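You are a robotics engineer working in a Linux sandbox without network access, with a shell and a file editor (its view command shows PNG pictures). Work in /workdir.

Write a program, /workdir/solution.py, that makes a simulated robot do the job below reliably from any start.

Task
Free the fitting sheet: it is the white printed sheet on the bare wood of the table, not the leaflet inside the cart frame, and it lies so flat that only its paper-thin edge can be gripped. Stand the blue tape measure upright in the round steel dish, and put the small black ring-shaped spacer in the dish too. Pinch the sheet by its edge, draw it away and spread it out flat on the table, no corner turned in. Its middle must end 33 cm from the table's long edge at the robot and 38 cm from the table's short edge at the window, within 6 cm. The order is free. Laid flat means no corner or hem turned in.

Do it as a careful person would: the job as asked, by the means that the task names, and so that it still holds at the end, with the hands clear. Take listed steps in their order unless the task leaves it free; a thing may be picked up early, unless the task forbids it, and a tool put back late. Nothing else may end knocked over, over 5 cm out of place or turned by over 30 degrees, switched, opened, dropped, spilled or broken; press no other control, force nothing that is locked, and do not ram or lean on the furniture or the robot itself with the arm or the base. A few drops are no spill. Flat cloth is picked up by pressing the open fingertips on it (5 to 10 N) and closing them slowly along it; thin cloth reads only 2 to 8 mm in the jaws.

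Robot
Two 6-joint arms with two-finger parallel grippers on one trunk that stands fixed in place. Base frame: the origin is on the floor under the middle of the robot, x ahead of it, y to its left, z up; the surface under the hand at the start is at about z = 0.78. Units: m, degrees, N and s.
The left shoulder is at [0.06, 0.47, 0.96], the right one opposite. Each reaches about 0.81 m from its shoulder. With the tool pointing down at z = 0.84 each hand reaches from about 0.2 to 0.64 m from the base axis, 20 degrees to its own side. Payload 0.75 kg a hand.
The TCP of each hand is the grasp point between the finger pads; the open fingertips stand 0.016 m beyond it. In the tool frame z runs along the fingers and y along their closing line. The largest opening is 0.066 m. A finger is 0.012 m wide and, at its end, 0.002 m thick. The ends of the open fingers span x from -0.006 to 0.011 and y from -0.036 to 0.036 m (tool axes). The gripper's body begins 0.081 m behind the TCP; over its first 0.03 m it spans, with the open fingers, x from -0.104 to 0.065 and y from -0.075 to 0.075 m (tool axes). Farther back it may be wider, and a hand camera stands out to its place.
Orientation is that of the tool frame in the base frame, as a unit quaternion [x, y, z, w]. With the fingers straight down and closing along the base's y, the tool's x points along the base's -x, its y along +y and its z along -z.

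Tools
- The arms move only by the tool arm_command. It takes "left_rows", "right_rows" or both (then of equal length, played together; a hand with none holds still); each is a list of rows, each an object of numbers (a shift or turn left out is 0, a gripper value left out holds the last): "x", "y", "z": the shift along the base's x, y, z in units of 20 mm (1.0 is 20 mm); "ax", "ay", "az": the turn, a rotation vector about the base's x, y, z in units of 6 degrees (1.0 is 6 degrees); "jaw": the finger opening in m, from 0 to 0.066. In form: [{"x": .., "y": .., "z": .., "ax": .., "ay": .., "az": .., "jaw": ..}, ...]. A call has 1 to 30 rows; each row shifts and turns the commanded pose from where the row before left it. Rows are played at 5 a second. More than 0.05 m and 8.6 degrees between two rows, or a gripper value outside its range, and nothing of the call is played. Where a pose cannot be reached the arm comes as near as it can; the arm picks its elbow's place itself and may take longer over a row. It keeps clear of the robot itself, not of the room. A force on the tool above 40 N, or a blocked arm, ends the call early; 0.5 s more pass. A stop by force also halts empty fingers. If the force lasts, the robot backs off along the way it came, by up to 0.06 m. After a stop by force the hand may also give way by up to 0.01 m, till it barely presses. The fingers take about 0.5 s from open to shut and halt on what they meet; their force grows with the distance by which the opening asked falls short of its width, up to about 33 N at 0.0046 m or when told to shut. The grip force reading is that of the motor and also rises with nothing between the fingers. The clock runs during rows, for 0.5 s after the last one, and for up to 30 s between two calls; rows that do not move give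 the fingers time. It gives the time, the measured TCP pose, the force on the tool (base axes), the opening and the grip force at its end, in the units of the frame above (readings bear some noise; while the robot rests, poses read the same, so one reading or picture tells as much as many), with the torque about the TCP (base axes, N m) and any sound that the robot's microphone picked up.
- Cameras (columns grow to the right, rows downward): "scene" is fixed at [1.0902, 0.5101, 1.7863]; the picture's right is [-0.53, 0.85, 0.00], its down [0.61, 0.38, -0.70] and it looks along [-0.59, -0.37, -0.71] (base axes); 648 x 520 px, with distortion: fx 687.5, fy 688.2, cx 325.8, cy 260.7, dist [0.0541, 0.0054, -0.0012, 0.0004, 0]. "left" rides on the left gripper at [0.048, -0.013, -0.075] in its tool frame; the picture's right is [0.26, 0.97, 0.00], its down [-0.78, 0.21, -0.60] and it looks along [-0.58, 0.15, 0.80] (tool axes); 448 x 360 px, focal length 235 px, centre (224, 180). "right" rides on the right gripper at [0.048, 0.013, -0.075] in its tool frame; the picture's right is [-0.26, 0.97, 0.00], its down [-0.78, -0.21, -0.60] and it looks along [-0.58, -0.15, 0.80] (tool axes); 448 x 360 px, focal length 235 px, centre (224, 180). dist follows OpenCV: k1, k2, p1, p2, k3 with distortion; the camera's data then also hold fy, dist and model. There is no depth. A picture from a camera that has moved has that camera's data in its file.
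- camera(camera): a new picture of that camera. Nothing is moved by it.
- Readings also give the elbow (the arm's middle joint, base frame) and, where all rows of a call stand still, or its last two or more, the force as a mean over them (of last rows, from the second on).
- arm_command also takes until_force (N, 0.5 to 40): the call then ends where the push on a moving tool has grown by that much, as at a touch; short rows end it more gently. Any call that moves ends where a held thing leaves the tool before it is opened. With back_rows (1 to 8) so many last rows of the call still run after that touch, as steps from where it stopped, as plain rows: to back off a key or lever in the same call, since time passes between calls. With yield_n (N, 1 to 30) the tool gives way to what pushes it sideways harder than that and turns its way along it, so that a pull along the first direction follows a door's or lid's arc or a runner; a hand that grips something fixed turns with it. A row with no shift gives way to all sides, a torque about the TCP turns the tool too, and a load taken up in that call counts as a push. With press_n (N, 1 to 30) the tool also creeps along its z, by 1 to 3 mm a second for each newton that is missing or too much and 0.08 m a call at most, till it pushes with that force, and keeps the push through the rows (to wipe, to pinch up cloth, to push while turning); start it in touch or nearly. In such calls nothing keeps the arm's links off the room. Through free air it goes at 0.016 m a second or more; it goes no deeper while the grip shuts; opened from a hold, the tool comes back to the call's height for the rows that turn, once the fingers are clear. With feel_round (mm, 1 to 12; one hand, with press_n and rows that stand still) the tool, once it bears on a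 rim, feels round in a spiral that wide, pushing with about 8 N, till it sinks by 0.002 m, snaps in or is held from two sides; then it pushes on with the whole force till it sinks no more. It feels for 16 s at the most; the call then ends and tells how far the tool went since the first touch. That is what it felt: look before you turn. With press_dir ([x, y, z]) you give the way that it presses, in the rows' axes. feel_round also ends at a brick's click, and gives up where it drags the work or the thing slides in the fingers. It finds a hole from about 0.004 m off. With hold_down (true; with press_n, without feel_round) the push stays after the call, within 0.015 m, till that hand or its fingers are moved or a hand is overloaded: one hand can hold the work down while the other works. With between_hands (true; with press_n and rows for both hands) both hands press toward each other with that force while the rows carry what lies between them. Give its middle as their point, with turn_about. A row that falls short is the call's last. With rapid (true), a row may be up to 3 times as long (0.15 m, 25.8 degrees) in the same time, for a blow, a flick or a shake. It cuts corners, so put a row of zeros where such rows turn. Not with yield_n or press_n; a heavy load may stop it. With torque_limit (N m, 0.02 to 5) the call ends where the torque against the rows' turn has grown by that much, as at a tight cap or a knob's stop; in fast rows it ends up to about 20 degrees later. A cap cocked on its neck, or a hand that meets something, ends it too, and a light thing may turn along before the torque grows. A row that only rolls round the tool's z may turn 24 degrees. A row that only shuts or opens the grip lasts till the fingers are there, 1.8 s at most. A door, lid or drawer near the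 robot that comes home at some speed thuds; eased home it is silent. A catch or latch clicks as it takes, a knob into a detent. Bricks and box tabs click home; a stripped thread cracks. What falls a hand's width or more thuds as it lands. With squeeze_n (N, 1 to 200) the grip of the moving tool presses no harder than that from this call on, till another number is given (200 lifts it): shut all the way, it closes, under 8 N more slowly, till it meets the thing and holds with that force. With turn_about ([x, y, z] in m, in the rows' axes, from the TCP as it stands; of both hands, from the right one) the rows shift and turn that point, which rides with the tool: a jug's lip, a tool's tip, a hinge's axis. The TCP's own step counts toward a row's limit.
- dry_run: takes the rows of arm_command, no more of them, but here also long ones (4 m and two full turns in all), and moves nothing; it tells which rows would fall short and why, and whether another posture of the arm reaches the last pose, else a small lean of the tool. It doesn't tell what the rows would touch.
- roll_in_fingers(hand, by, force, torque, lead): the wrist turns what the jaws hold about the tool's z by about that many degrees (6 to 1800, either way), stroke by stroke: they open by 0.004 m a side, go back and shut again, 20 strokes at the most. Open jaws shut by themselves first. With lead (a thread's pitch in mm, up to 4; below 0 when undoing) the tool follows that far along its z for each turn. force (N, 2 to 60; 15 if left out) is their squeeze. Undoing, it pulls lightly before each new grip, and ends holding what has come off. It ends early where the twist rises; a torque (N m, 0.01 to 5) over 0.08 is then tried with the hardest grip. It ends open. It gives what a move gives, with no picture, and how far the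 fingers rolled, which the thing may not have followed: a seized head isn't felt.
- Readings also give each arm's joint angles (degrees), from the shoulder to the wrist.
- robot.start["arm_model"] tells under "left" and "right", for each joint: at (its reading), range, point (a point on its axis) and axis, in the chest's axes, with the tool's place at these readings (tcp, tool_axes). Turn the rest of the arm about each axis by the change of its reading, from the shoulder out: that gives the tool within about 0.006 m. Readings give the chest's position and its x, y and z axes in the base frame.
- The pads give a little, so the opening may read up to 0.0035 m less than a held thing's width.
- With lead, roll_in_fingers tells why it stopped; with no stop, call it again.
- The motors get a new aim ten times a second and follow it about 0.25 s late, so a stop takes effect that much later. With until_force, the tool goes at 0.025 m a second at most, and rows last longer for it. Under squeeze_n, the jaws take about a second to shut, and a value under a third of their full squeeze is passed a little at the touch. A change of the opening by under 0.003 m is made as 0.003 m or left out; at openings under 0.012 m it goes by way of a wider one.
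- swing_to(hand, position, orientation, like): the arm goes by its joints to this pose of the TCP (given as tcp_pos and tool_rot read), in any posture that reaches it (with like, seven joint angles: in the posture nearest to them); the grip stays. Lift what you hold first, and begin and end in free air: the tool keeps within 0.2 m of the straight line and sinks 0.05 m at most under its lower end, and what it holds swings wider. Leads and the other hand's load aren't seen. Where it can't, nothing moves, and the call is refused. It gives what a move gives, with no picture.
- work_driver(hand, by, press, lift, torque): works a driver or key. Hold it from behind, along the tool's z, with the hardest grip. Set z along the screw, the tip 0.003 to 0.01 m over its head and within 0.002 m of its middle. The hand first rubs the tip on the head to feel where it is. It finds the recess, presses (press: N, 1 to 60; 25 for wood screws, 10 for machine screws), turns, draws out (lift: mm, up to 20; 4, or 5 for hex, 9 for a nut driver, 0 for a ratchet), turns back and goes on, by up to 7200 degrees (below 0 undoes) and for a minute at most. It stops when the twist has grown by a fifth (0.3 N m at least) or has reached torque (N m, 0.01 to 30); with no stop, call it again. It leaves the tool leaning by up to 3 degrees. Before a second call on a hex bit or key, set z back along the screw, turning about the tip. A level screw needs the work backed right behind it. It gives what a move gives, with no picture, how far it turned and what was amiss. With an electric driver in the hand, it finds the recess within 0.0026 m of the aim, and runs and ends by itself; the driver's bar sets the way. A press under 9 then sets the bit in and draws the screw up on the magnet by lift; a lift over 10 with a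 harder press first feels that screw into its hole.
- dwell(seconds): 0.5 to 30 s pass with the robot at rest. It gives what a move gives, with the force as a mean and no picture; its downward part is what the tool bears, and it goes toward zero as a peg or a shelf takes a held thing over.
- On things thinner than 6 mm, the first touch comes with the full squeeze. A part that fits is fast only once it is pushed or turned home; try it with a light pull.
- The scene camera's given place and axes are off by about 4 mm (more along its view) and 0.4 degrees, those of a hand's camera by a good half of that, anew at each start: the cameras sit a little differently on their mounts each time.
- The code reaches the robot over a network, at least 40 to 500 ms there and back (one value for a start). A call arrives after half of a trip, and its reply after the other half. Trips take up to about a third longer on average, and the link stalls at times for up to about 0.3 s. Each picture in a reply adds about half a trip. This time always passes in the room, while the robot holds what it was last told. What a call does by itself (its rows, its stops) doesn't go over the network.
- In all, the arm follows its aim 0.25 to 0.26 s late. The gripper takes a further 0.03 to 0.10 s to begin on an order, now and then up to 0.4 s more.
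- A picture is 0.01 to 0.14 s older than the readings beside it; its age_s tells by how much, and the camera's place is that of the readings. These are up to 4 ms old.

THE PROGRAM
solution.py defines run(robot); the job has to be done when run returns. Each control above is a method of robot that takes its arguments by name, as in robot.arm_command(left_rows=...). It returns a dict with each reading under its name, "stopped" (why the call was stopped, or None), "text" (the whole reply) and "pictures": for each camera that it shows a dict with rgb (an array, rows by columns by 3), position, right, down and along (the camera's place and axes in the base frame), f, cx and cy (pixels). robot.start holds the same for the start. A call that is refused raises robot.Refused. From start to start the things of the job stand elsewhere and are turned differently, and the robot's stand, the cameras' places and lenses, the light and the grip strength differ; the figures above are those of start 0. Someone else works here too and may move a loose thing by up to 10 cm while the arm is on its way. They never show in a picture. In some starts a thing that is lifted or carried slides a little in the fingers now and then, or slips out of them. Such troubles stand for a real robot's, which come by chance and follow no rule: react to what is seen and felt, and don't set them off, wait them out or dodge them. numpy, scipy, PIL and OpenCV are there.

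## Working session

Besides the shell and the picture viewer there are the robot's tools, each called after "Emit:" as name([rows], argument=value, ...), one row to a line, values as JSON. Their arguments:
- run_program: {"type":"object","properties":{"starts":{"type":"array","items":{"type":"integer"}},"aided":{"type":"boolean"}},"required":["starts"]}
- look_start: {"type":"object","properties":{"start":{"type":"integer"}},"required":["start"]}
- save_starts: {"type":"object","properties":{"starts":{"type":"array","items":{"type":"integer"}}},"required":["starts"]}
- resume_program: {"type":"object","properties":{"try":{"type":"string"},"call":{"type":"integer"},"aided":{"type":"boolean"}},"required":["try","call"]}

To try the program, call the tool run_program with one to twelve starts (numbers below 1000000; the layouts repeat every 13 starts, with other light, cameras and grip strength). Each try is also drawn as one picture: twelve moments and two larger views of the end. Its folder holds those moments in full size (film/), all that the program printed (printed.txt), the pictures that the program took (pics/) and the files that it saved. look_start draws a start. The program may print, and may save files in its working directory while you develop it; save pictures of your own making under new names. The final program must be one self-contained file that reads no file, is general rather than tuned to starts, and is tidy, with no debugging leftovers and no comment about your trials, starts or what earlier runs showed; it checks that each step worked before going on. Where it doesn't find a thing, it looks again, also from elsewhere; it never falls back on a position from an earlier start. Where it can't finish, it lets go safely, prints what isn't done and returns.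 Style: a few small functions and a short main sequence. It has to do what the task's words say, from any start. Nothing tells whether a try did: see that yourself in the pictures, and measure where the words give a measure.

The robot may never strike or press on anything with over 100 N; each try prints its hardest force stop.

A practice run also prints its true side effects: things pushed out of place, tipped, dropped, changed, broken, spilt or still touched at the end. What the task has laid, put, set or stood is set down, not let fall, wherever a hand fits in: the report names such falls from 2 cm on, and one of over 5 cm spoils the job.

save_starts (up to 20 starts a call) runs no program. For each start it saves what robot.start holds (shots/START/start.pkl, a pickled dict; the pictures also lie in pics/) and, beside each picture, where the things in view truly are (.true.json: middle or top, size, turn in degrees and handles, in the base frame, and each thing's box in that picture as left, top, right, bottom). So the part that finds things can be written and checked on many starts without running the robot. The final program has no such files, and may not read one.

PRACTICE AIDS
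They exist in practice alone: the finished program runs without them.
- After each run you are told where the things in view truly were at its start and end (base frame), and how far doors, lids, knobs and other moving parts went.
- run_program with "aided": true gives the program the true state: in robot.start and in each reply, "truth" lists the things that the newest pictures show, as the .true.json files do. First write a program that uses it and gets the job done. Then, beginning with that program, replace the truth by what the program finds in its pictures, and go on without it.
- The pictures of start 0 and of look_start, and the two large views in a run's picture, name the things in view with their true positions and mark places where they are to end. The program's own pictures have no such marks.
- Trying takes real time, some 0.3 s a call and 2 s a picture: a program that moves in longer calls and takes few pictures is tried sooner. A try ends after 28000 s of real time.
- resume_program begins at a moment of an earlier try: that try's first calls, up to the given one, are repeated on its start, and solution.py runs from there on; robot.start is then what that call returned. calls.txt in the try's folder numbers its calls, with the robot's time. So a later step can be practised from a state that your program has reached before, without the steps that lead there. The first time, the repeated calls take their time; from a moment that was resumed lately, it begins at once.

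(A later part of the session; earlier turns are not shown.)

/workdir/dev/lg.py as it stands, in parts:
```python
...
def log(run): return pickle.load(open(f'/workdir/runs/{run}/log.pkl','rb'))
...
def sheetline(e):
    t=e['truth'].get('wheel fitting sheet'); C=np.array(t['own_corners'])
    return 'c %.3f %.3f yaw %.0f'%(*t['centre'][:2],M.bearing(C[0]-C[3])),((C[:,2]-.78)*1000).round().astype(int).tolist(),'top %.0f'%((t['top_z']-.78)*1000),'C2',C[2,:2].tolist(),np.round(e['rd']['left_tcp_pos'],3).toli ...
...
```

View /workdir/view/a.png

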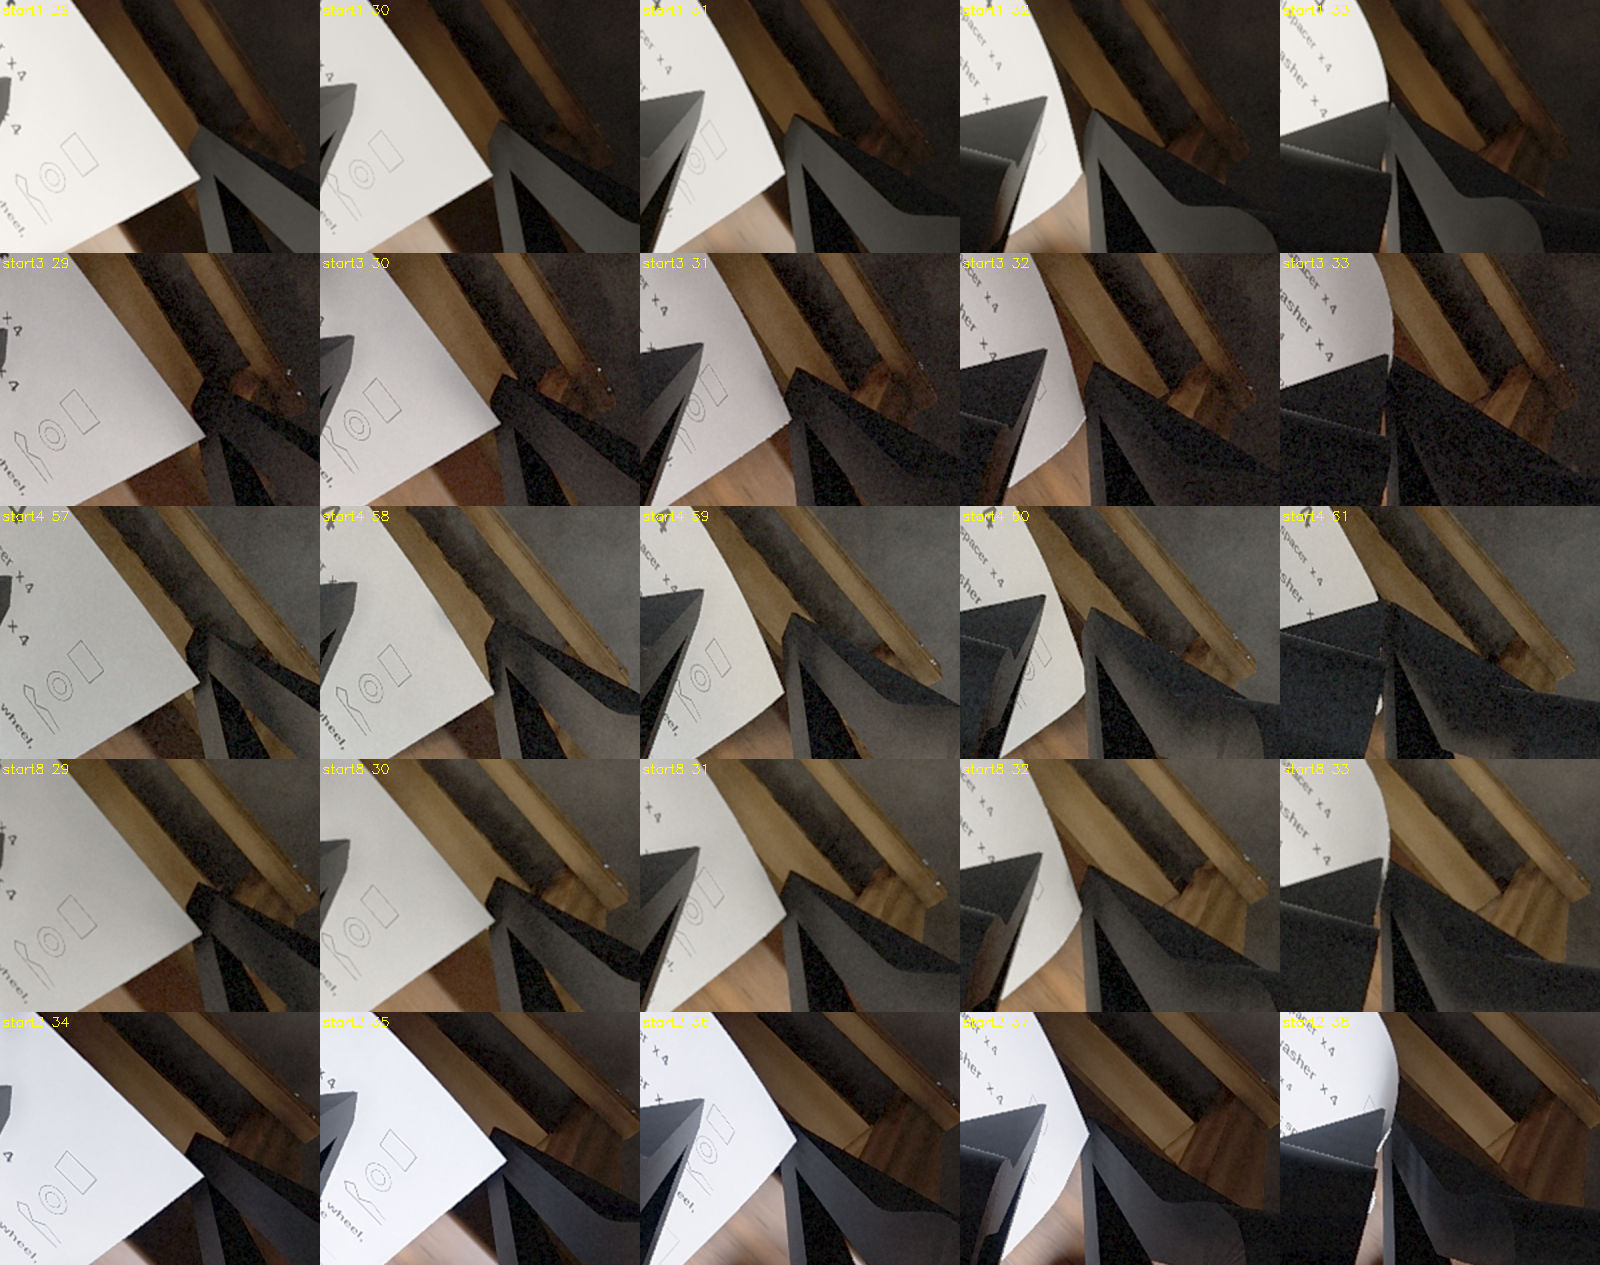

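View /workdir/runs/061_start11/film.png

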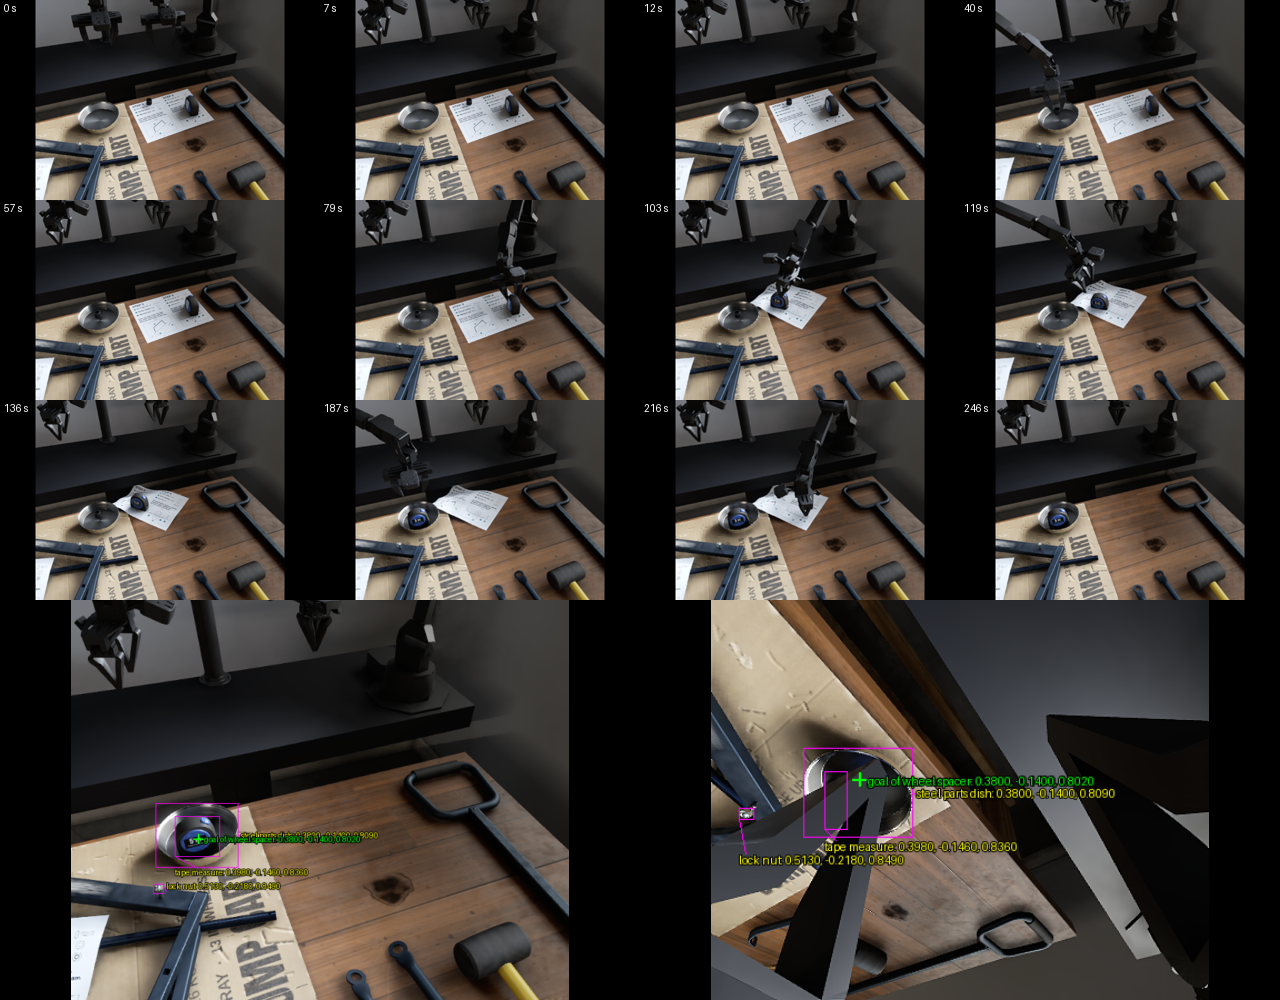

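```bash
cd /workdir; grep -n -A22 ">grasp left tape" runs/061_start11/events.txt | cut -c1-280; python3 - <<'E'
import sys; sys.path.insert(0,'/workdir/dev')
from lg import *
for r in ('061_start11','061_start4'):
    L=log(r); last=None
    for i,e in enumerate(L['views']):
        t=e['truth']['tape measure']; k=(t['centre'],t['yaw'],t['tilt'])
        if k!=last: print(r,i,e['call'],e['by'],*k,sheetline(e)[0])
        last=k
E
ls runs/061_start11/film; sed -n 70,92p runs/061_start11/calls.txt | tr '\n' ';'
```

```text
32:63 72 >grasp left tape measure
33-67 78 <grasp True [0.42, 0.246, 0.826] 0.032
34-67 78 >pass_on left tape measure
35-77 90 STOP stopped in row 1 (left hand): the force on the tool passed its limit at 40 N (the readings are from after the stop); the commanded pose is now the mea [0.3588, 0.1018, 0.8561] [0.5, 0.9, 0.5] [-0.21, -0.1, 0.02]
36-81 94 >set_down left
37-83 97 STOP stopped in row 1 (left hand): the force on the tool passed its limit at 40 N (the readings are from after the stop); the commanded pose is now the mea [0.3323, 0.0572, 0.86] [-2.5, 4.0, -0.7] [-0.08, -0.05, 0.02]
38-88 103 STOP stopped in row 3 (left hand): the force on the tool passed its limit at 40 N (the readings are from after the stop); the commanded pose is now the mea [0.342, 0.054, 0.8575] [-2.1, 1.9, -1.9] [-0.3, -0.33, 0.2]
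39-89 105 <set_down None [0.344, 0.052, 0.858] 0.0316
40-89 105 <pass_on None [0.344, 0.052, 0.858] 0.0316
41-95 112 see 15 DISH [0.387, -0.136] 0 0.61 
42-96 112 see 16 tape measure [0.345, 0.033] -127 0.81 
43-96 112 >hover right tape measure
44-101 120 see 17 tape measure [0.336, 0.036] 51 0.67 
45-101 120 <hover True [0.319, -0.006, 0.894] 0.0656
46-101 120 >grasp right tape measure
47-106 126 <grasp True [0.336, 0.034, 0.824] 0.032
48-106 126 >put_in_dish tape measure
49-108 129 STOP stopped in row 1 (right hand): the held thing left the tool; the commanded pose is now the measured one [0.3375, 0.036, 0.8768] [-4.0, -5.8, -1.5] [0.17, -0.15, 0.05]
50-109 130 <put_in_dish False
51-113 136 see 18 DISH [0.387, -0.137] 0 0.62 
52-114 136 see 19 tape measure [0.345, 0.031] -137 0.8 
53-114 136 >hover right tape measure
54-119 143 see 20 tape measure [0.339, 0.043] 47 0.7 
061_start11 0 3 look_around [0.435, 0.221, 0.814] 177.0 0 c 0.415 0.135 yaw 4
061_start11 15 95 look_around [0.339, 0.029, 0.814] 55.0 0 c 0.310 0.069 yaw -56
061_start11 18 113 look_around [0.339, 0.028, 0.814] 44.0 1 c 0.325 0.073 yaw -52
061_start11 22 142 put_in_dish [0.385, -0.18, 0.886] 90.0 6 c 0.324 0.071 yaw -53
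061_start11 24 156 seen_in_dish [0.398, -0.146, 0.836] 90.0 1 c 0.324 0.071 yaw -53
061_start4 0 3 look_around [0.485, 0.204, 0.814] 78.0 1 c 0.415 0.185 yaw 4
061_start4 9 39 look_around [0.478, 0.199, 0.814] 77.0 1 c 0.408 0.183 yaw 4
061_start4 20 113 look_around [0.352, 0.072, 0.814] 68.0 0 c 0.378 0.163 yaw 0
061_start4 23 133 put_in_dish [0.384, -0.12, 0.878] 89.0 1 c 0.378 0.163 yaw 0
061_start4 24 134 put_in_dish [0.383, -0.12, 0.878] 89.0 1 c 0.378 0.163 yaw 0
061_start4 25 147 seen_in_dish [0.395, -0.089, 0.836] 89.0 1 c 0.378 0.163 yaw 0
00_0s.png
01_7s.png
02_12s.png
03_40s.png
04_57s.png
05_79s.png
06_103s.png
07_119s.png
08_136s.png
09_187s.png
10_216s.png
11_246s.png
70 82.0 s arm_command;71 82.8 s arm_command;72 83.7 s arm_command;73 85.5 s arm_command;74 86.3 s arm_command;75 87.2 s arm_command;76 88.9 s arm_command;77 90.1 s arm_command;78 91.0 s arm_command;79 92.6 s arm_command;80 93.5 s arm_command;81 94.4 s arm_command;82 95.2 s arm_command;83 96.6 s arm_command;84 97.5 s arm_command;85 98.5 s arm_command;86 99.8 s arm_command;87 101.1 s arm_command;88 102.6 s arm_command;89 105.2 s arm_command;90 106.5 s arm_command;91 108.0 s arm_command;92 109.1 s arm_command;
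```

```bash
cd /workdir && cat dev/main.py
```

```text
"""Puts the tape measure and the spacer in the dish, then draws the fitting sheet to its place.

Things are found by matching their outlines in the pictures: roughly with the fixed camera, and
exactly with the camera of the hand that is about to touch them. Units: m and degrees, base frame.
"""
from collections import namedtuple

import cv2
import numpy as np
from scipy.spatial.transform import Rotation

TABLE, DISH_FLOOR, DISH_RIM = 0.78, 0.802, 0.83
SHEET_HALF = np.array([0.108, 0.142])
GOAL = np.array([0.33, -0.38, 0.0])  # the sheet's middle, from the table's corner at the robot and the window
TOLERANCE = 0.06
SHORT_OF_GOAL = np.array([-0.03, 0.012, 0.0])  # keeps the sheet off the cart parts and the cardboard
OVERHANG = 0.04
OPEN, REACH = 0.066, 0.565
UP = np.array([0.0, 0.0, 1.0])
DOWN = Rotation.from_quat([0, 1, 0, 0])
FINGER = np.array([(0.012, -0.001, 0.018), (-0.002, -0.001, 0.018), (0.011, 0.005, 0.017), (0.02, -0.001, -0.05),
                   (-0.028, -0.001, -0.05), (0.028, 0.04, -0.04), (-0.02, 0.05, -0.05)])


# Geometry

def wrap(angle, period=360.0):
    return (angle + period / 2) % period - period / 2


def unit(heading):
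    return np.array([np.cos(np.radians(heading)), np.sin(np.radians(heading)), 0.0])


def bearing(vector):
    return np.degrees(np.arctan2(vector[1], vector[0]))


def turned(points, yaw):
    return Rotation.from_euler("z", yaw, degrees=True).apply(points)


def at_height(point, z):
    return np.array([point[0], point[1], z])


def apart(a, b):
    return np.linalg.norm((a - b)[..., :2], axis=-1)


def normalised(vectors):
    return vectors / (np.linalg.norm(vectors, axis=-1, keepdims=True) + 1e-12)


def grid(centre, reach, step):
    counts = np.ceil(np.broadcast_to(reach, 2) / step - 1e-6)
    x, y = np.meshgrid(*(np.arange(-n, n + 1) * step for n in counts))
    return centre + np.stack([x.ravel(), y.ravel(), 0 * x.ravel()], 1)


def attitude(angles):
    """Tool orientation for (heading, forward lean, roll), counted from straight down."""
    return Rotation.from_euler("ZYX", np.multiply(angles, [1, -1, 1]), degrees=True) * DOWN


# What things look like

# A part is a run of edges across which a mix of the log colours (cue) is higher inside than outside:
# the silhouette of a "solid", the same of either sign ("edge"), an open "line", or a line on a "face".
Part = namedtuple("Part", "points cue count kind")
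Shape = namedtuple("Shape", "parts step turn enough")
Match = namedtuple("Match", "pos yaw score")
Thing = namedtuple("Thing", "name shape shape_in_dish width grip_height hover dish_offset dish_heading")
LIGHT, BLUE, STEEL, PAPER, WOOD = np.array([(1 / 3,) * 3, (-2.5, -1, 3.5), (-2, 0, 2), (-0.5, 0, 1.5), (2, 0, -1.5)])


def ring(radius, z):
    return np.array([radius * unit(a) + z * UP for a in range(0, 360, 15)])


def flat(*corners):
    return np.array([(x, y, 0.0) for x, y in corners])


def upright_arc(radius, y, z, angles):
    return np.array([(radius * c, y, z + radius * s) for c, s, _ in map(unit, angles)])


def tape_parts():
    """The standing case's silhouette, its blue side panels and its blue lock button."""
    body = np.vstack([upright_arc(0.036, y, 0.03, range(0, 181, 15)) for y in (-0.014, 0.014)]
                     + [upright_arc(0.0278, y, 0.0342, range(0, 360, 15)) for y in (-0.016, 0.016)]
                     + [flat(*((x, y) for x in (-0.036, 0.036) for y in (-0.014, 0.014)))])
    panels = [upright_arc(0.0278, 0.016 * side, 0.0342, middle + side * np.linspace(60, -60, 7))
              for side in (-1, 1) for middle in (0, 180)]
    button = [(0.027 + 0.0065 * c, 0.005 * s, 0.058 - 0.0063 * c) for c, s, _ in map(unit, range(0, 361, 30))]
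    return ([Part(body, -LIGHT, 24, "solid"), Part(body, LIGHT, 24, "edge")]
            + [Part(panel, BLUE, 14, "face") for panel in panels] + [Part(np.array(button), BLUE, 12, "face")])


TUBE = np.vstack([ring(0.012, 0), ring(0.012, 0.022)])
SHEET = Shape([Part(flat(*(SHEET_HALF * [[1, 1], [-1, 1], [-1, -1], [1, -1]])), PAPER, 60, "solid")], 0.012, 5, 0.5)
SHEET_CORNER = Shape([Part(flat((0.055, 0), (0, 0), (0, -0.055)), PAPER, 40, "line")], 0.005, 7, 0.5)
TABLE_CORNER = Shape([Part(flat((0.15, 0), (0, 0), (0, -0.22)), WOOD, 60, "line")], 0.008, 4, 0.5)
DISH = Shape([Part(ring(0.073, 0.05), STEEL, 48, "solid"), Part(ring(0.075, 0.05), LIGHT, 48, "edge")], 0.006, 360, 0.4)
TAPE = Thing("tape measure", Shape(tape_parts(), 0.005, 15, 0.5), Shape(tape_parts()[2:6], 0.004, 12, 0.6),
             0.032, 0.045, 0.075, 0.012, 90)
SPACER = Thing("spacer", Shape([Part(TUBE, -LIGHT, 24, "solid"), Part(ring(0.008, 0.022), -LIGHT, 8, "solid")], 0.004, 360, 0.65),
               Shape([Part(TUBE, 2 * LIGHT, 20, "edge"), Part(ring(0.007, 0.022), -2 * LIGHT, 20, "solid")], 0.003, 360, 0.65),
               0.024, 0.025, 0.05, -0.033, 0)


# Seeing

class View:
    """A picture together with its camera and the solids that hide parts of it."""

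    def __init__(self, picture, hiding=()):
        self.picture = picture
        self.eye = np.array(picture["position"])
        self.axes = np.array([picture[k] for k in ("right", "down", "along")])
        self.free = np.ones(picture["rgb"].shape[:2], np.float32)
        for solid in hiding:
            cv2.fillConvexPoly(self.free, cv2.convexHull(np.int32(np.stack(self.project(solid), -1))), 0)

    def project(self, points):
        x, y, depth = np.moveaxis((points - self.eye) @ self.axes.T, -1, 0)
        depth = np.maximum(depth, 0.005)
        x, y = np.clip(x / depth, -5, 5), np.clip(y / depth, -5, 5)
        k1, k2 = self.picture.get("dist", (0, 0))[:2]
        r2 = np.minimum(x * x + y * y, 1)
        gain, f = 1 + k1 * r2 + k2 * r2 * r2, self.picture["f"]
        return f * x * gain + self.picture["cx"], self.picture.get("fy", f) * y * gain + self.picture["cy"]

    def layers(self, sigma):
        """Blurred log colours, and as a fourth layer whether a pixel is unobstructed."""
        return np.dstack([cv2.GaussianBlur(np.log(self.picture["rgb"] + np.float32(8)), (0, 0), sigma), self.free])

    def sample(self, layers, points):
        u, v = self.project(points)
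        return cv2.remap(layers, np.float32(u), np.float32(v), cv2.INTER_LINEAR)


def outline(shape, yaw, eye):
    """Probe points on the shape's edges as seen from eye: places, outward normals, cues, unsigned flags, weights."""
    rows = []
    for part in shape.parts:
        path, weight = turned(part.points, yaw), 1.0
        look = normalised(path.mean(0) - eye)
        across = normalised(np.cross(look, [0.31, 0.47, 0.83]))
        seen = (path - eye) @ np.array([across, np.cross(across, look)]).T / ((path - eye) @ look)[:, None]
        if part.kind == "face":
            weight = np.clip(-2 * normalised(np.cross(*np.diff(path[:3], axis=0))) @ look - 0.3, 1e-3, 1)
        if part.kind in ("solid", "edge"):
            hull = cv2.convexHull(np.float32(seen), returnPoints=False)[:, 0]
            path, seen = path[np.r_[hull, hull[0]]], seen[np.r_[hull, hull[0]]]
            seen = seen @ np.linalg.cholesky(np.linalg.inv(np.cov(seen.T)))
        lengths = np.linalg.norm(np.diff(seen, axis=0), axis=1) + 1e-9
        ends = np.cumsum(lengths)
        along = (np.arange(part.count) + 0.5) / part.count * ends[-1]
        side = np.searchsorted(ends, along)
        sides = path[side + 1] - path[side]
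        points = path[side + 1] - sides * ((ends[side] - along) / lengths[side])[:, None]
        extra = np.tile([*part.cue, part.kind == "edge", weight], (part.count, 1))
        rows.append(np.hstack([points, normalised(np.cross(points - eye, sides)), extra]))
    return np.split(np.vstack(rows), [3, 6, 9, 10], axis=1)


def agreement(view, layers, shape, places, yaw, gap):
    """How well the picture shows the shape's edges at each of the places (at most 1)."""
    points, normals, cues, unsigned, weights = outline(shape, yaw, view.eye - places.mean(0))
    inner, outer = (view.sample(layers, places[:, None] + points + normals * g) for g in (-gap, gap))
    contrast = ((inner - outer)[..., :3] * cues).sum(-1)
    contrast = np.where(unsigned[:, 0] > 0, np.abs(contrast), contrast)
    seen = (np.minimum(inner[..., 3], outer[..., 3]) > 0.99) * weights[:, 0]
    return (seen * contrast / (np.abs(contrast) + 0.2)).sum(1) / (0.7 * seen.sum(1) + 0.3 * weights.sum())


def coarse_peaks(view, shape, places, yaws, distance):
    layers = view.layers(max(0.35 * shape.step * view.picture["f"] / distance, 0.6))
    scores = np.zeros((len(places), len(yaws)))
    tiles = np.unique(np.round((places - places.mean(0)) / (0.25 * distance)), axis=0, return_inverse=True)[1].ravel()
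    for tile in range(tiles.max() + 1):
        for k, yaw in enumerate(yaws):
            scores[tiles == tile, k] = agreement(view, layers, shape, places[tiles == tile], yaw, shape.step)
    peaks = []
    for index in np.argsort(-scores.ravel())[:400]:
        place, yaw = places[index // len(yaws)], yaws[index % len(yaws)]
        if all(apart(place, p.pos) > 2.5 * shape.step or abs(yaw - p.yaw) > 1.5 * shape.turn for p in peaks):
            peaks.append(Match(place, yaw, 0))
    return peaks[:10]


def best_match(view, shape, places, yaws):
    """A coarse sweep over the places and yaws, then ever finer steps round its peaks."""
    distance = np.linalg.norm(places.mean(0) - view.eye)
    pixel = distance / view.picture["f"]
    peaks = coarse_peaks(view, shape, places, yaws, distance)
    step, turn = shape.step, shape.turn
    while step > 0.0004:
        step, turn = step / 2, turn / 2
        gap = max(1.5 * step, 1.8 * pixel, shape.step / 3)
        layers = view.layers(0.35 * gap / pixel)
        for k, peak in enumerate(peaks):
            near = grid(peak.pos, 2 * step, step)
            turns = peak.yaw + turn * (np.arange(-1, 2) if shape.turn < 360 else np.zeros(1))
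            scores = np.array([agreement(view, layers, shape, near, yaw, gap) for yaw in turns])
            row, column = np.unravel_index(scores.argmax(), scores.shape)
            peaks[k] = Match(near[column], turns[row], scores.max())
        peaks = sorted(peaks, key=lambda p: -p.score)[:max(len(peaks) // 2, 1)]
    return peaks[0]


def search(view, shape, centre, reach, yaw=0.0, swing=180.0, avoid=()):
    """The shape within reach of centre and swing of yaw, outside the (place, radius) discs to avoid, or None."""
    places = grid(centre, reach, shape.step)
    for place, radius in avoid:
        places = places[apart(places, place) > radius]
    steps = swing // shape.turn
    match = best_match(view, shape, places, yaw + shape.turn * np.arange(-steps, steps + 1))
    return match if match.score > shape.enough else None


# Moving

class Arm:
    def __init__(self, robot, side, readings):
        self.robot, self.side, self.readings = robot, side, readings
        sign = 1 if side == "left" else -1
        self.shoulder = np.array([0.06, 0.47 * sign, 0.96])
        self.rest = np.array([0.16, 0.19 * sign, 1.05]), (-70.0 * sign, 0, 0)
        self.ahead = -45.0 * sign

    @property
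    def pos(self):
        return np.array(self.readings[self.side + "_tcp_pos"])

    @property
    def rotation(self):
        return Rotation.from_quat(self.readings[self.side + "_tool_rot"])

    @property
    def angles(self):
        return self.unwound((self.rotation * DOWN.inv()).as_euler("ZYX", degrees=True) * [1, -1, 1])

    @property
    def width(self):
        return self.readings[self.side + "_grip_width"]

    @property
    def holding(self):
        return self.width > 0.012 and self.readings[self.side + "_grasp_force"] > 8

    def unwound(self, angles):
        return np.array([self.ahead + wrap(angles[0] - self.ahead), angles[1], angles[2]])

    def reaches(self, pos, angles, limit=REACH):
        return np.linalg.norm(pos - 0.2 * attitude(angles).apply(UP) - self.shoulder) < limit

    def view(self, held=None):
        hiding = [self.pos + self.rotation.apply((FINGER + [0, self.width / 2, 0]) * [1, side, 1]) for side in (1, -1)]
        if held:
            hiding.append(self.pos - UP * held.grip_height + 1.2 * turned(held.shape.parts[0].points, self.angles[0]))
        return View(self.robot.camera(camera=self.side)["pictures"][self.side], hiding)

    def play(self, rows, **options):
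        self.readings.update(self.robot.arm_command(**{self.side + "_rows": rows}, **options))
        return self.readings["stopped"]

    def glide(self, pos, angles, step):
        shift, start, end = pos - self.pos, self.angles, self.unwound(angles)
        count = int(np.clip(np.ceil(max(np.linalg.norm(shift) / step, np.linalg.norm(end - start) / 7)), 1, 30))
        path = attitude(np.linspace(start, end, count + 1))
        turns = (path[1:] * path[:-1].inv()).as_rotvec(degrees=True)
        keys = ("x", "y", "z", "ax", "ay", "az")
        return self.play([dict(zip(keys, map(float, (*shift / count / 0.02, *turn / 6)))) for turn in turns])

    def move(self, pos, angles=None, step=0.03, within=0.004, tries=4):
        """Goes to the pose, and again while the soft joints leave the hand off it."""
        angles = self.unwound(self.angles if angles is None else angles)
        for _ in range(tries):
            if np.linalg.norm(pos - self.pos) < within and np.abs(angles - self.angles).max() < 500 * within:
                break
            self.glide(pos, angles, step)

    def jaw(self, width):
        self.play([{"jaw": width}, {}])

    def press(self, newtons):
        self.play([{"x": 0.0}] * 10, press_n=newtons, press_dir=[0, 0, -1])

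    def rise(self):
        if self.pos[2] < TABLE + 0.13:
            self.move(at_height(self.pos, TABLE + 0.15), within=0.015)

    def travel(self, pos, angles):
        self.rise()
        self.move(at_height(pos, max(pos[2], TABLE + 0.15)), angles, step=0.04, within=0.02)
        self.move(pos, angles)

    def release(self, width=OPEN):
        self.jaw(width)
        self.move(self.pos - 0.06 * self.rotation.apply(UP), step=0.015, within=0.015, tries=2)

    def park(self):
        if np.linalg.norm(self.pos - self.rest[0]) > 0.04:
            self.rise()
            self.move(*self.rest, step=0.04, within=0.03)


class Job:
    """The two arms, and where the sheet and the dish were last seen."""

    def __init__(self, robot):
        self.robot = robot
        readings = dict(robot.start)
        self.arms = self.right, self.left = Arm(robot, "right", readings), Arm(robot, "left", readings)
        self.sheet = self.dish = None

    def view(self):
        return View(self.robot.camera(camera="scene")["pictures"]["scene"])

    def other(self, arm):
        return self.left if arm is self.right else self.right

    def park(self):
        for arm in self.arms:
            arm.park()

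    def look_around(self, centre):
        """Ever more pictures of a place: from the fixed camera, then from either hand."""
        self.park()
        yield self.view()
        for arm in sorted(self.arms, key=lambda a: apart(a.shoulder, centre)):
            heading = bearing(centre - arm.shoulder)
            for back in (0.12, 0.02, 0.22):
                pose = at_height(centre - unit(heading) * back, TABLE + 0.22), (heading, 0, 0)
                if arm.reaches(*pose):
                    self.other(arm).park()
                    arm.travel(*pose)
                    yield arm.view()

    def find(self, shape, centre, reach, **limits):
        matches = (search(view, shape, centre, reach, **limits) for view in self.look_around(centre))
        return next(filter(None, matches), None)


# The tape measure and the spacer

def sightings(job, thing):
    """Ever more places where the thing seems to stand: on the sheet, else round it."""
    for view in job.look_around(job.sheet.pos):
        for margin in (0.015, 0.11):
            match = search(view, thing.shape, job.sheet.pos, SHEET_HALF + margin, avoid=[(job.dish.pos, 0.085)])
            if match:
                yield match


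def grip_pose(arm, thing, match, lean):
    radial = bearing(match.pos - arm.shoulder)
    heading = radial + wrap(match.yaw - radial, 180) if thing is TAPE else radial
    return match.pos + UP * thing.grip_height - unit(heading) * 0.002, np.array([heading, lean, 0])


def choose_grip(job, thing, match):
    """An arm and a lean that reach the thing; by preference the right arm, as only that one reaches the dish."""
    grips = [(job.right, 20), (job.right, 30), (job.left, 20), (job.left, 30), (job.left, 40), (job.right, 40)]
    return next(((arm, lean) for arm, lean in grips if arm.reaches(*grip_pose(arm, thing, match, lean))), None)


def hover(arm, thing, match, lean):
    """Brings the open hand over the thing till its own camera agrees on where it stands."""
    arm.jaw(OPEN)
    for _ in range(4):
        pos, angles = grip_pose(arm, thing, match, lean)
        if not arm.reaches(pos, angles, REACH + 0.03):
            return None
        arm.travel(pos - attitude(angles).apply(UP) * thing.hover - unit(angles[0]) * thing.hover / 4, angles)
        before, match = match, search(arm.view(), thing.shape, match.pos, 0.04)
        if not match or apart(match.pos, before.pos) < 0.012 and abs(wrap(match.yaw - before.yaw, 180)) < 10:
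            return match
    return None


def grasp(arm, thing, match, lean):
    pos, angles = grip_pose(arm, thing, match, lean)
    back = -attitude(angles).apply(UP)
    arm.move(pos + back * thing.hover * 0.7, angles, within=0.003)
    arm.move(pos + back * 0.012, angles, step=0.012, tries=2)
    arm.move(pos, angles, step=0.008, within=0.003, tries=2)
    arm.jaw(0.0)
    return arm.holding and abs(arm.width - thing.width) < 0.008


def carry(arm, pos, angles):
    """Moves in short legs, and tells whether the thing is still in the fingers."""
    start, end = np.r_[arm.pos, arm.angles], np.r_[pos, arm.unwound(angles)]
    legs = int(np.ceil(max(apart(start, end) / 0.06, abs(end[3] - start[3]) / 45, 1)))
    for pose in np.linspace(start, end, legs + 1)[1:]:
        arm.move(pose[:3], pose[3:], step=0.02, within=0.006, tries=3)
        if not arm.holding:
            return False
    return True


def set_down(arm, pos, angles):
    arm.move(at_height(pos, arm.pos[2]), angles, within=0.003)
    arm.move(pos + UP * 0.012, angles, step=0.01, within=0.003, tries=3)
    arm.press(3)


def pass_on(job, arm, thing, lean, others, drift):
    """Stands the held thing on a free spot of the sheet near the right arm; drift is this hand's own offset."""
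    def merit(spot):
        room = min([0.075] + [apart(spot, other) for other in others])
        return arm.reaches(*pose_at(spot)) + room - 0.1 * apart(spot, job.right.shoulder)

    def pose_at(spot):
        return grip_pose(arm, thing, Match(spot + drift, bearing(spot - job.right.shoulder), 0), lean)

    pos, angles = pose_at(max(grid(job.sheet.pos, SHEET_HALF - 0.045, 0.01), key=merit))
    way = np.linspace(arm.pos, pos, 20)
    lift = UP * (0.04 if any(apart(way, other).min() < 0.07 for other in others) else 0.022)
    if carry(arm, arm.pos + lift, arm.angles) and carry(arm, pos + lift, angles):
        set_down(arm, pos, angles)


def place_in_dish(dish, thing):
    return at_height(dish.pos + unit(0) * thing.dish_offset, DISH_FLOOR)


def put_in_dish(job, thing, lean):
    """Takes the thing in the right hand over the rim, looks at the dish from close by and sets it down."""
    arm, angles = job.right, (thing.dish_heading, lean, 0)
    high = DISH_RIM + 0.018 + thing.grip_height
    if not carry(arm, at_height(arm.pos, high), arm.angles):
        return False
    for _ in range(3):
        if not carry(arm, at_height(job.dish.pos - unit(thing.dish_heading) * 0.035, high), angles):
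            return False
        before, job.dish = job.dish, search(job.view(), DISH, job.dish.pos, 0.12) or job.dish
        if apart(job.dish.pos, before.pos) < 0.015:
            break
    dish = search(arm.view(thing), DISH, job.dish.pos, 0.018) or job.dish
    set_down(arm, place_in_dish(dish, thing) + UP * thing.grip_height, angles)
    return arm.holding


def seen_in_dish(job, thing):
    arm = job.right
    arm.jaw(OPEN)
    for heading, back in ((0, 0.025), (25, 0.005)):
        arm.travel(at_height(job.dish.pos - unit(heading) * back, TABLE + 0.155), (heading, 0, 0))
        view = arm.view()
        dish = search(view, DISH, job.dish.pos, 0.04)
        if dish and search(view, thing.shape_in_dish, place_in_dish(dish, thing), 0.016, thing.dish_heading, 24):
            return True
    return False


def approach(job, thing):
    """Brings a hand over the thing: the arm, its lean, the place that it sees and the place first seen."""
    for sighting in sightings(job, thing):
        grip = choose_grip(job, thing, sighting)
        if grip:
            arm, lean = grip
            job.other(arm).park()
            match = hover(arm, thing, sighting, lean)
            if match:
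                return arm, lean, match, sighting
    return None


def stow(job, thing, waiting):
    """Brings the thing into the dish, starting anew after every mishap; tells whether it is off the table."""
    for _ in range(8):
        job.dish = job.find(DISH, job.dish.pos, 0.12) or job.dish
        others = [match.pos for match in (next(sightings(job, other), None) for other in waiting) if match]
        found = approach(job, thing)
        if not found:
            return True
        arm, lean, match, sighting = found
        held, placed = grasp(arm, thing, match, lean), False
        if held and arm is job.right and lean <= 30:
            placed = put_in_dish(job, thing, lean)
        elif held:
            pass_on(job, arm, thing, lean, others, np.clip(match.pos - sighting.pos, -0.025, 0.025))
        arm.release(thing.width + 0.022)
        if placed and seen_in_dish(job, thing):
            return True
    return False


# The sheet

def near_corner(sheet):
    """The sheet's corner towards the robot and the window."""
    return sheet.pos + turned([-SHEET_HALF[0], SHEET_HALF[1], 0], sheet.yaw)


def find_table_corner(job):
    """The table's corner at the robot and the window, measured from the sheet's corner within one picture."""
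    corner = near_corner(job.sheet)
    job.left.jaw(OPEN)
    for along, height in ((0.13, 0.21), (0.17, 0.27), (0.09, 0.27)):
        job.left.travel(corner + [0.05, along, height], (0, -20, 0))
        view = job.left.view()
        paper = search(view, SHEET_CORNER, corner, 0.06, job.sheet.yaw, 14)
        table = search(view, TABLE_CORNER, corner + [0, 0.24, 0], np.array([0.1, 0.16]), 0, 16)
        if paper and table:
            return corner + turned(table.pos - paper.pos, -table.yaw)
    return None


def slide_sheet(arm, sheet, way, edge):
    """Slides the sheet along x under the shut fingertips."""
    spot = sheet.pos - unit(sheet.yaw) * (SHEET_HALF[0] - 0.055)
    spot[0] = max(spot[0], edge + 0.03 - min(way, 0))
    arm.jaw(0.0)
    arm.travel(spot + UP * 0.035, (-90, 0, 0))
    arm.press(5)
    end = arm.pos[0] + way
    for _ in range(4):
        rest = np.clip(end - arm.pos[0], -0.16, 0.16)
        if abs(rest) < 0.004:
            break
        count = int(abs(rest) / 0.006) + 1
        arm.play([{"x": float(rest / count / 0.02)}] * count + [{"x": 0.0}], press_n=5)
    arm.move(at_height(arm.pos, TABLE + 0.06), within=0.01, tries=2)


P = dict(rel=28, side=0.003, depth=0.019, gap=0.0, roll=32, rises=(0.01, 0.018, 0.012, 0.004), height=0.048, low=0.04, open=0.045, yaw=4)


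def pinch_corner(arm, sheet):
    """Scoops the overhanging corner up with the lower finger and shuts the hand on the sheet's two faces."""
    angles, opening = np.array([sheet.yaw + P["rel"], 0, -P["roll"]]), 0.06
    tool = attitude(angles)

    def place(gap, depth):
        lower_tip = corner.pos + turned([P["side"], gap, 0], angles[0]) + tool.apply(UP) * depth
        return lower_tip - tool.apply([0, opening / 2, 0.016])

    corner = Match(near_corner(sheet) + UP * 0.001, sheet.yaw, 0)
    arm.jaw(opening)
    arm.travel(place(0.014, -0.022), angles)
    for gap, depth in ((0.014, -0.012), (0.012, P["depth"]), (P["gap"], P["depth"])):
        corner = search(arm.view(), SHEET_CORNER, corner.pos, 0.035, corner.yaw, 14)
        if not corner:
            return False
        arm.move(place(gap, depth), angles, step=0.008, within=0.0015)
    arm.view()
    for width, rise in zip((0.045, 0.028, 0.014, 0.0), P["rises"]):
        widths = np.linspace(arm.width, width, max(int((arm.width - width) / 0.0035), 1) + 1)[1:]
        if arm.play([{"jaw": float(w), "z": rise / len(widths) / 0.02} for w in widths] + [{}]):
            arm.jaw(width)
        arm.view()
    return arm.width > 0.0005


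def draw_sheet(job, aim):
    """Leads the pinched sheet to the aim, low over the table, steering by the fixed camera."""
    arm, sheet = job.left, job.sheet
    angles, height = arm.angles, TABLE + P["height"]
    arm.move(at_height(arm.pos, height), angles, step=0.008, tries=2)
    for share in (0.1, 0.25, 0.33, 0.5, 1.0):
        sheet = search(job.view(), SHEET, sheet.pos, 0.06, sheet.yaw, 20) or sheet
        turn = np.clip(P["yaw"] - sheet.yaw, -8, 8)
        centre = arm.pos + turned(sheet.pos - arm.pos, turn)
        shift = (aim - centre) * [share, 0.7, 0]
        angles[0] += turn
        arm.move(at_height(arm.pos + shift, height), angles, step=0.012, within=0.005, tries=2)
        sheet = Match(at_height(centre + shift, TABLE), sheet.yaw + turn, 0)
        if arm.width < 0.0005:
            break
    arm.move(at_height(arm.pos, TABLE + P["low"]), angles, step=0.005, within=0.003, tries=2)
    job.view()
    job.sheet = sheet


def let_sheet_go(job):
    """Opens the hand slowly and draws it off the corner."""
    arm = job.left
    arm.play([{"jaw": float(w)} for w in np.linspace(0.012, P["open"], 8)] + [{}])
    job.view()
    arm.move(arm.pos + 0.035 * unit(arm.angles[0] + 90) + 0.015 * UP, step=0.006, within=0.008, tries=2)
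    job.view()


def lies_flat(job):
    """Whether all four corners show where those of the spread sheet belong."""
    view, sheet = job.view(), job.sheet
    corners = [(sheet.pos + turned([*SHEET_HALF * signs, 0], sheet.yaw), sheet.yaw + 90 * k)
               for k, signs in enumerate(([-1, 1], [-1, -1], [1, -1], [1, 1]))]
    return all([search(view, SHEET_CORNER, pos, 0.005, yaw, 0) for pos, yaw in corners])


def lay_sheet(job):
    job.sheet = job.find(SHEET, job.sheet.pos, 0.12, swing=40)
    corner = find_table_corner(job) if job.sheet else None
    if corner is None:
        return False
    arm, goal, drawn = job.left, corner + GOAL, False
    for _ in range(10):
        job.sheet = job.find(SHEET, job.sheet.pos, 0.2, swing=45)
        if not job.sheet:
            return False
        if drawn and apart(job.sheet.pos, goal) < TOLERANCE - 0.01:
            return lies_flat(job)
        way = corner[0] - OVERHANG - near_corner(job.sheet)[0]
        if abs(way) > 0.01:
            slide_sheet(arm, job.sheet, way + 0.005, corner[0])
            continue
        drawn = pinch_corner(arm, job.sheet)
        if drawn:
            draw_sheet(job, goal + SHORT_OF_GOAL)
        let_sheet_go(job)
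    return False


def let_go(arm):
    """Sets down whatever the hand still holds, and takes the hand away."""
    if arm.holding:
        for _ in range(2):
            arm.press(3)
        arm.release()
    arm.park()


def work(job, to_do):
    front = np.array([0.47, 0.0, TABLE])
    job.sheet = job.find(SHEET, front + [0, 0.15, 0], np.array([0.17, 0.25]), swing=30)
    job.dish = job.find(DISH, front - [0, 0.1, 0], np.array([0.2, 0.25]))
    if not (job.sheet and job.dish):
        return
    seen = {thing.name: next(sightings(job, thing), job.sheet) for thing in (TAPE, SPACER)}
    things = sorted((TAPE, SPACER), key=lambda thing: apart(seen[thing.name].pos, job.right.shoulder))
    cleared = all([stow(job, thing, things[k + 1:]) for k, thing in enumerate(things)])
    for thing in things:
        if seen_in_dish(job, thing):
            del to_do[thing.name]
    if cleared and lay_sheet(job):
        del to_do["sheet"]


def run(robot):
    job = Job(robot)
    to_do = {TAPE.name: "standing in the dish", SPACER.name: "in the dish", "sheet": "flat at its place"}
    try:
        work(job, to_do)
    except robot.Refused as refusal:
        print("A move was refused:", refusal)
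    for arm in job.arms:
        let_go(arm)
    for name, state in to_do.items():
        print(f"Not done: the {name} is not seen {state}.")
```

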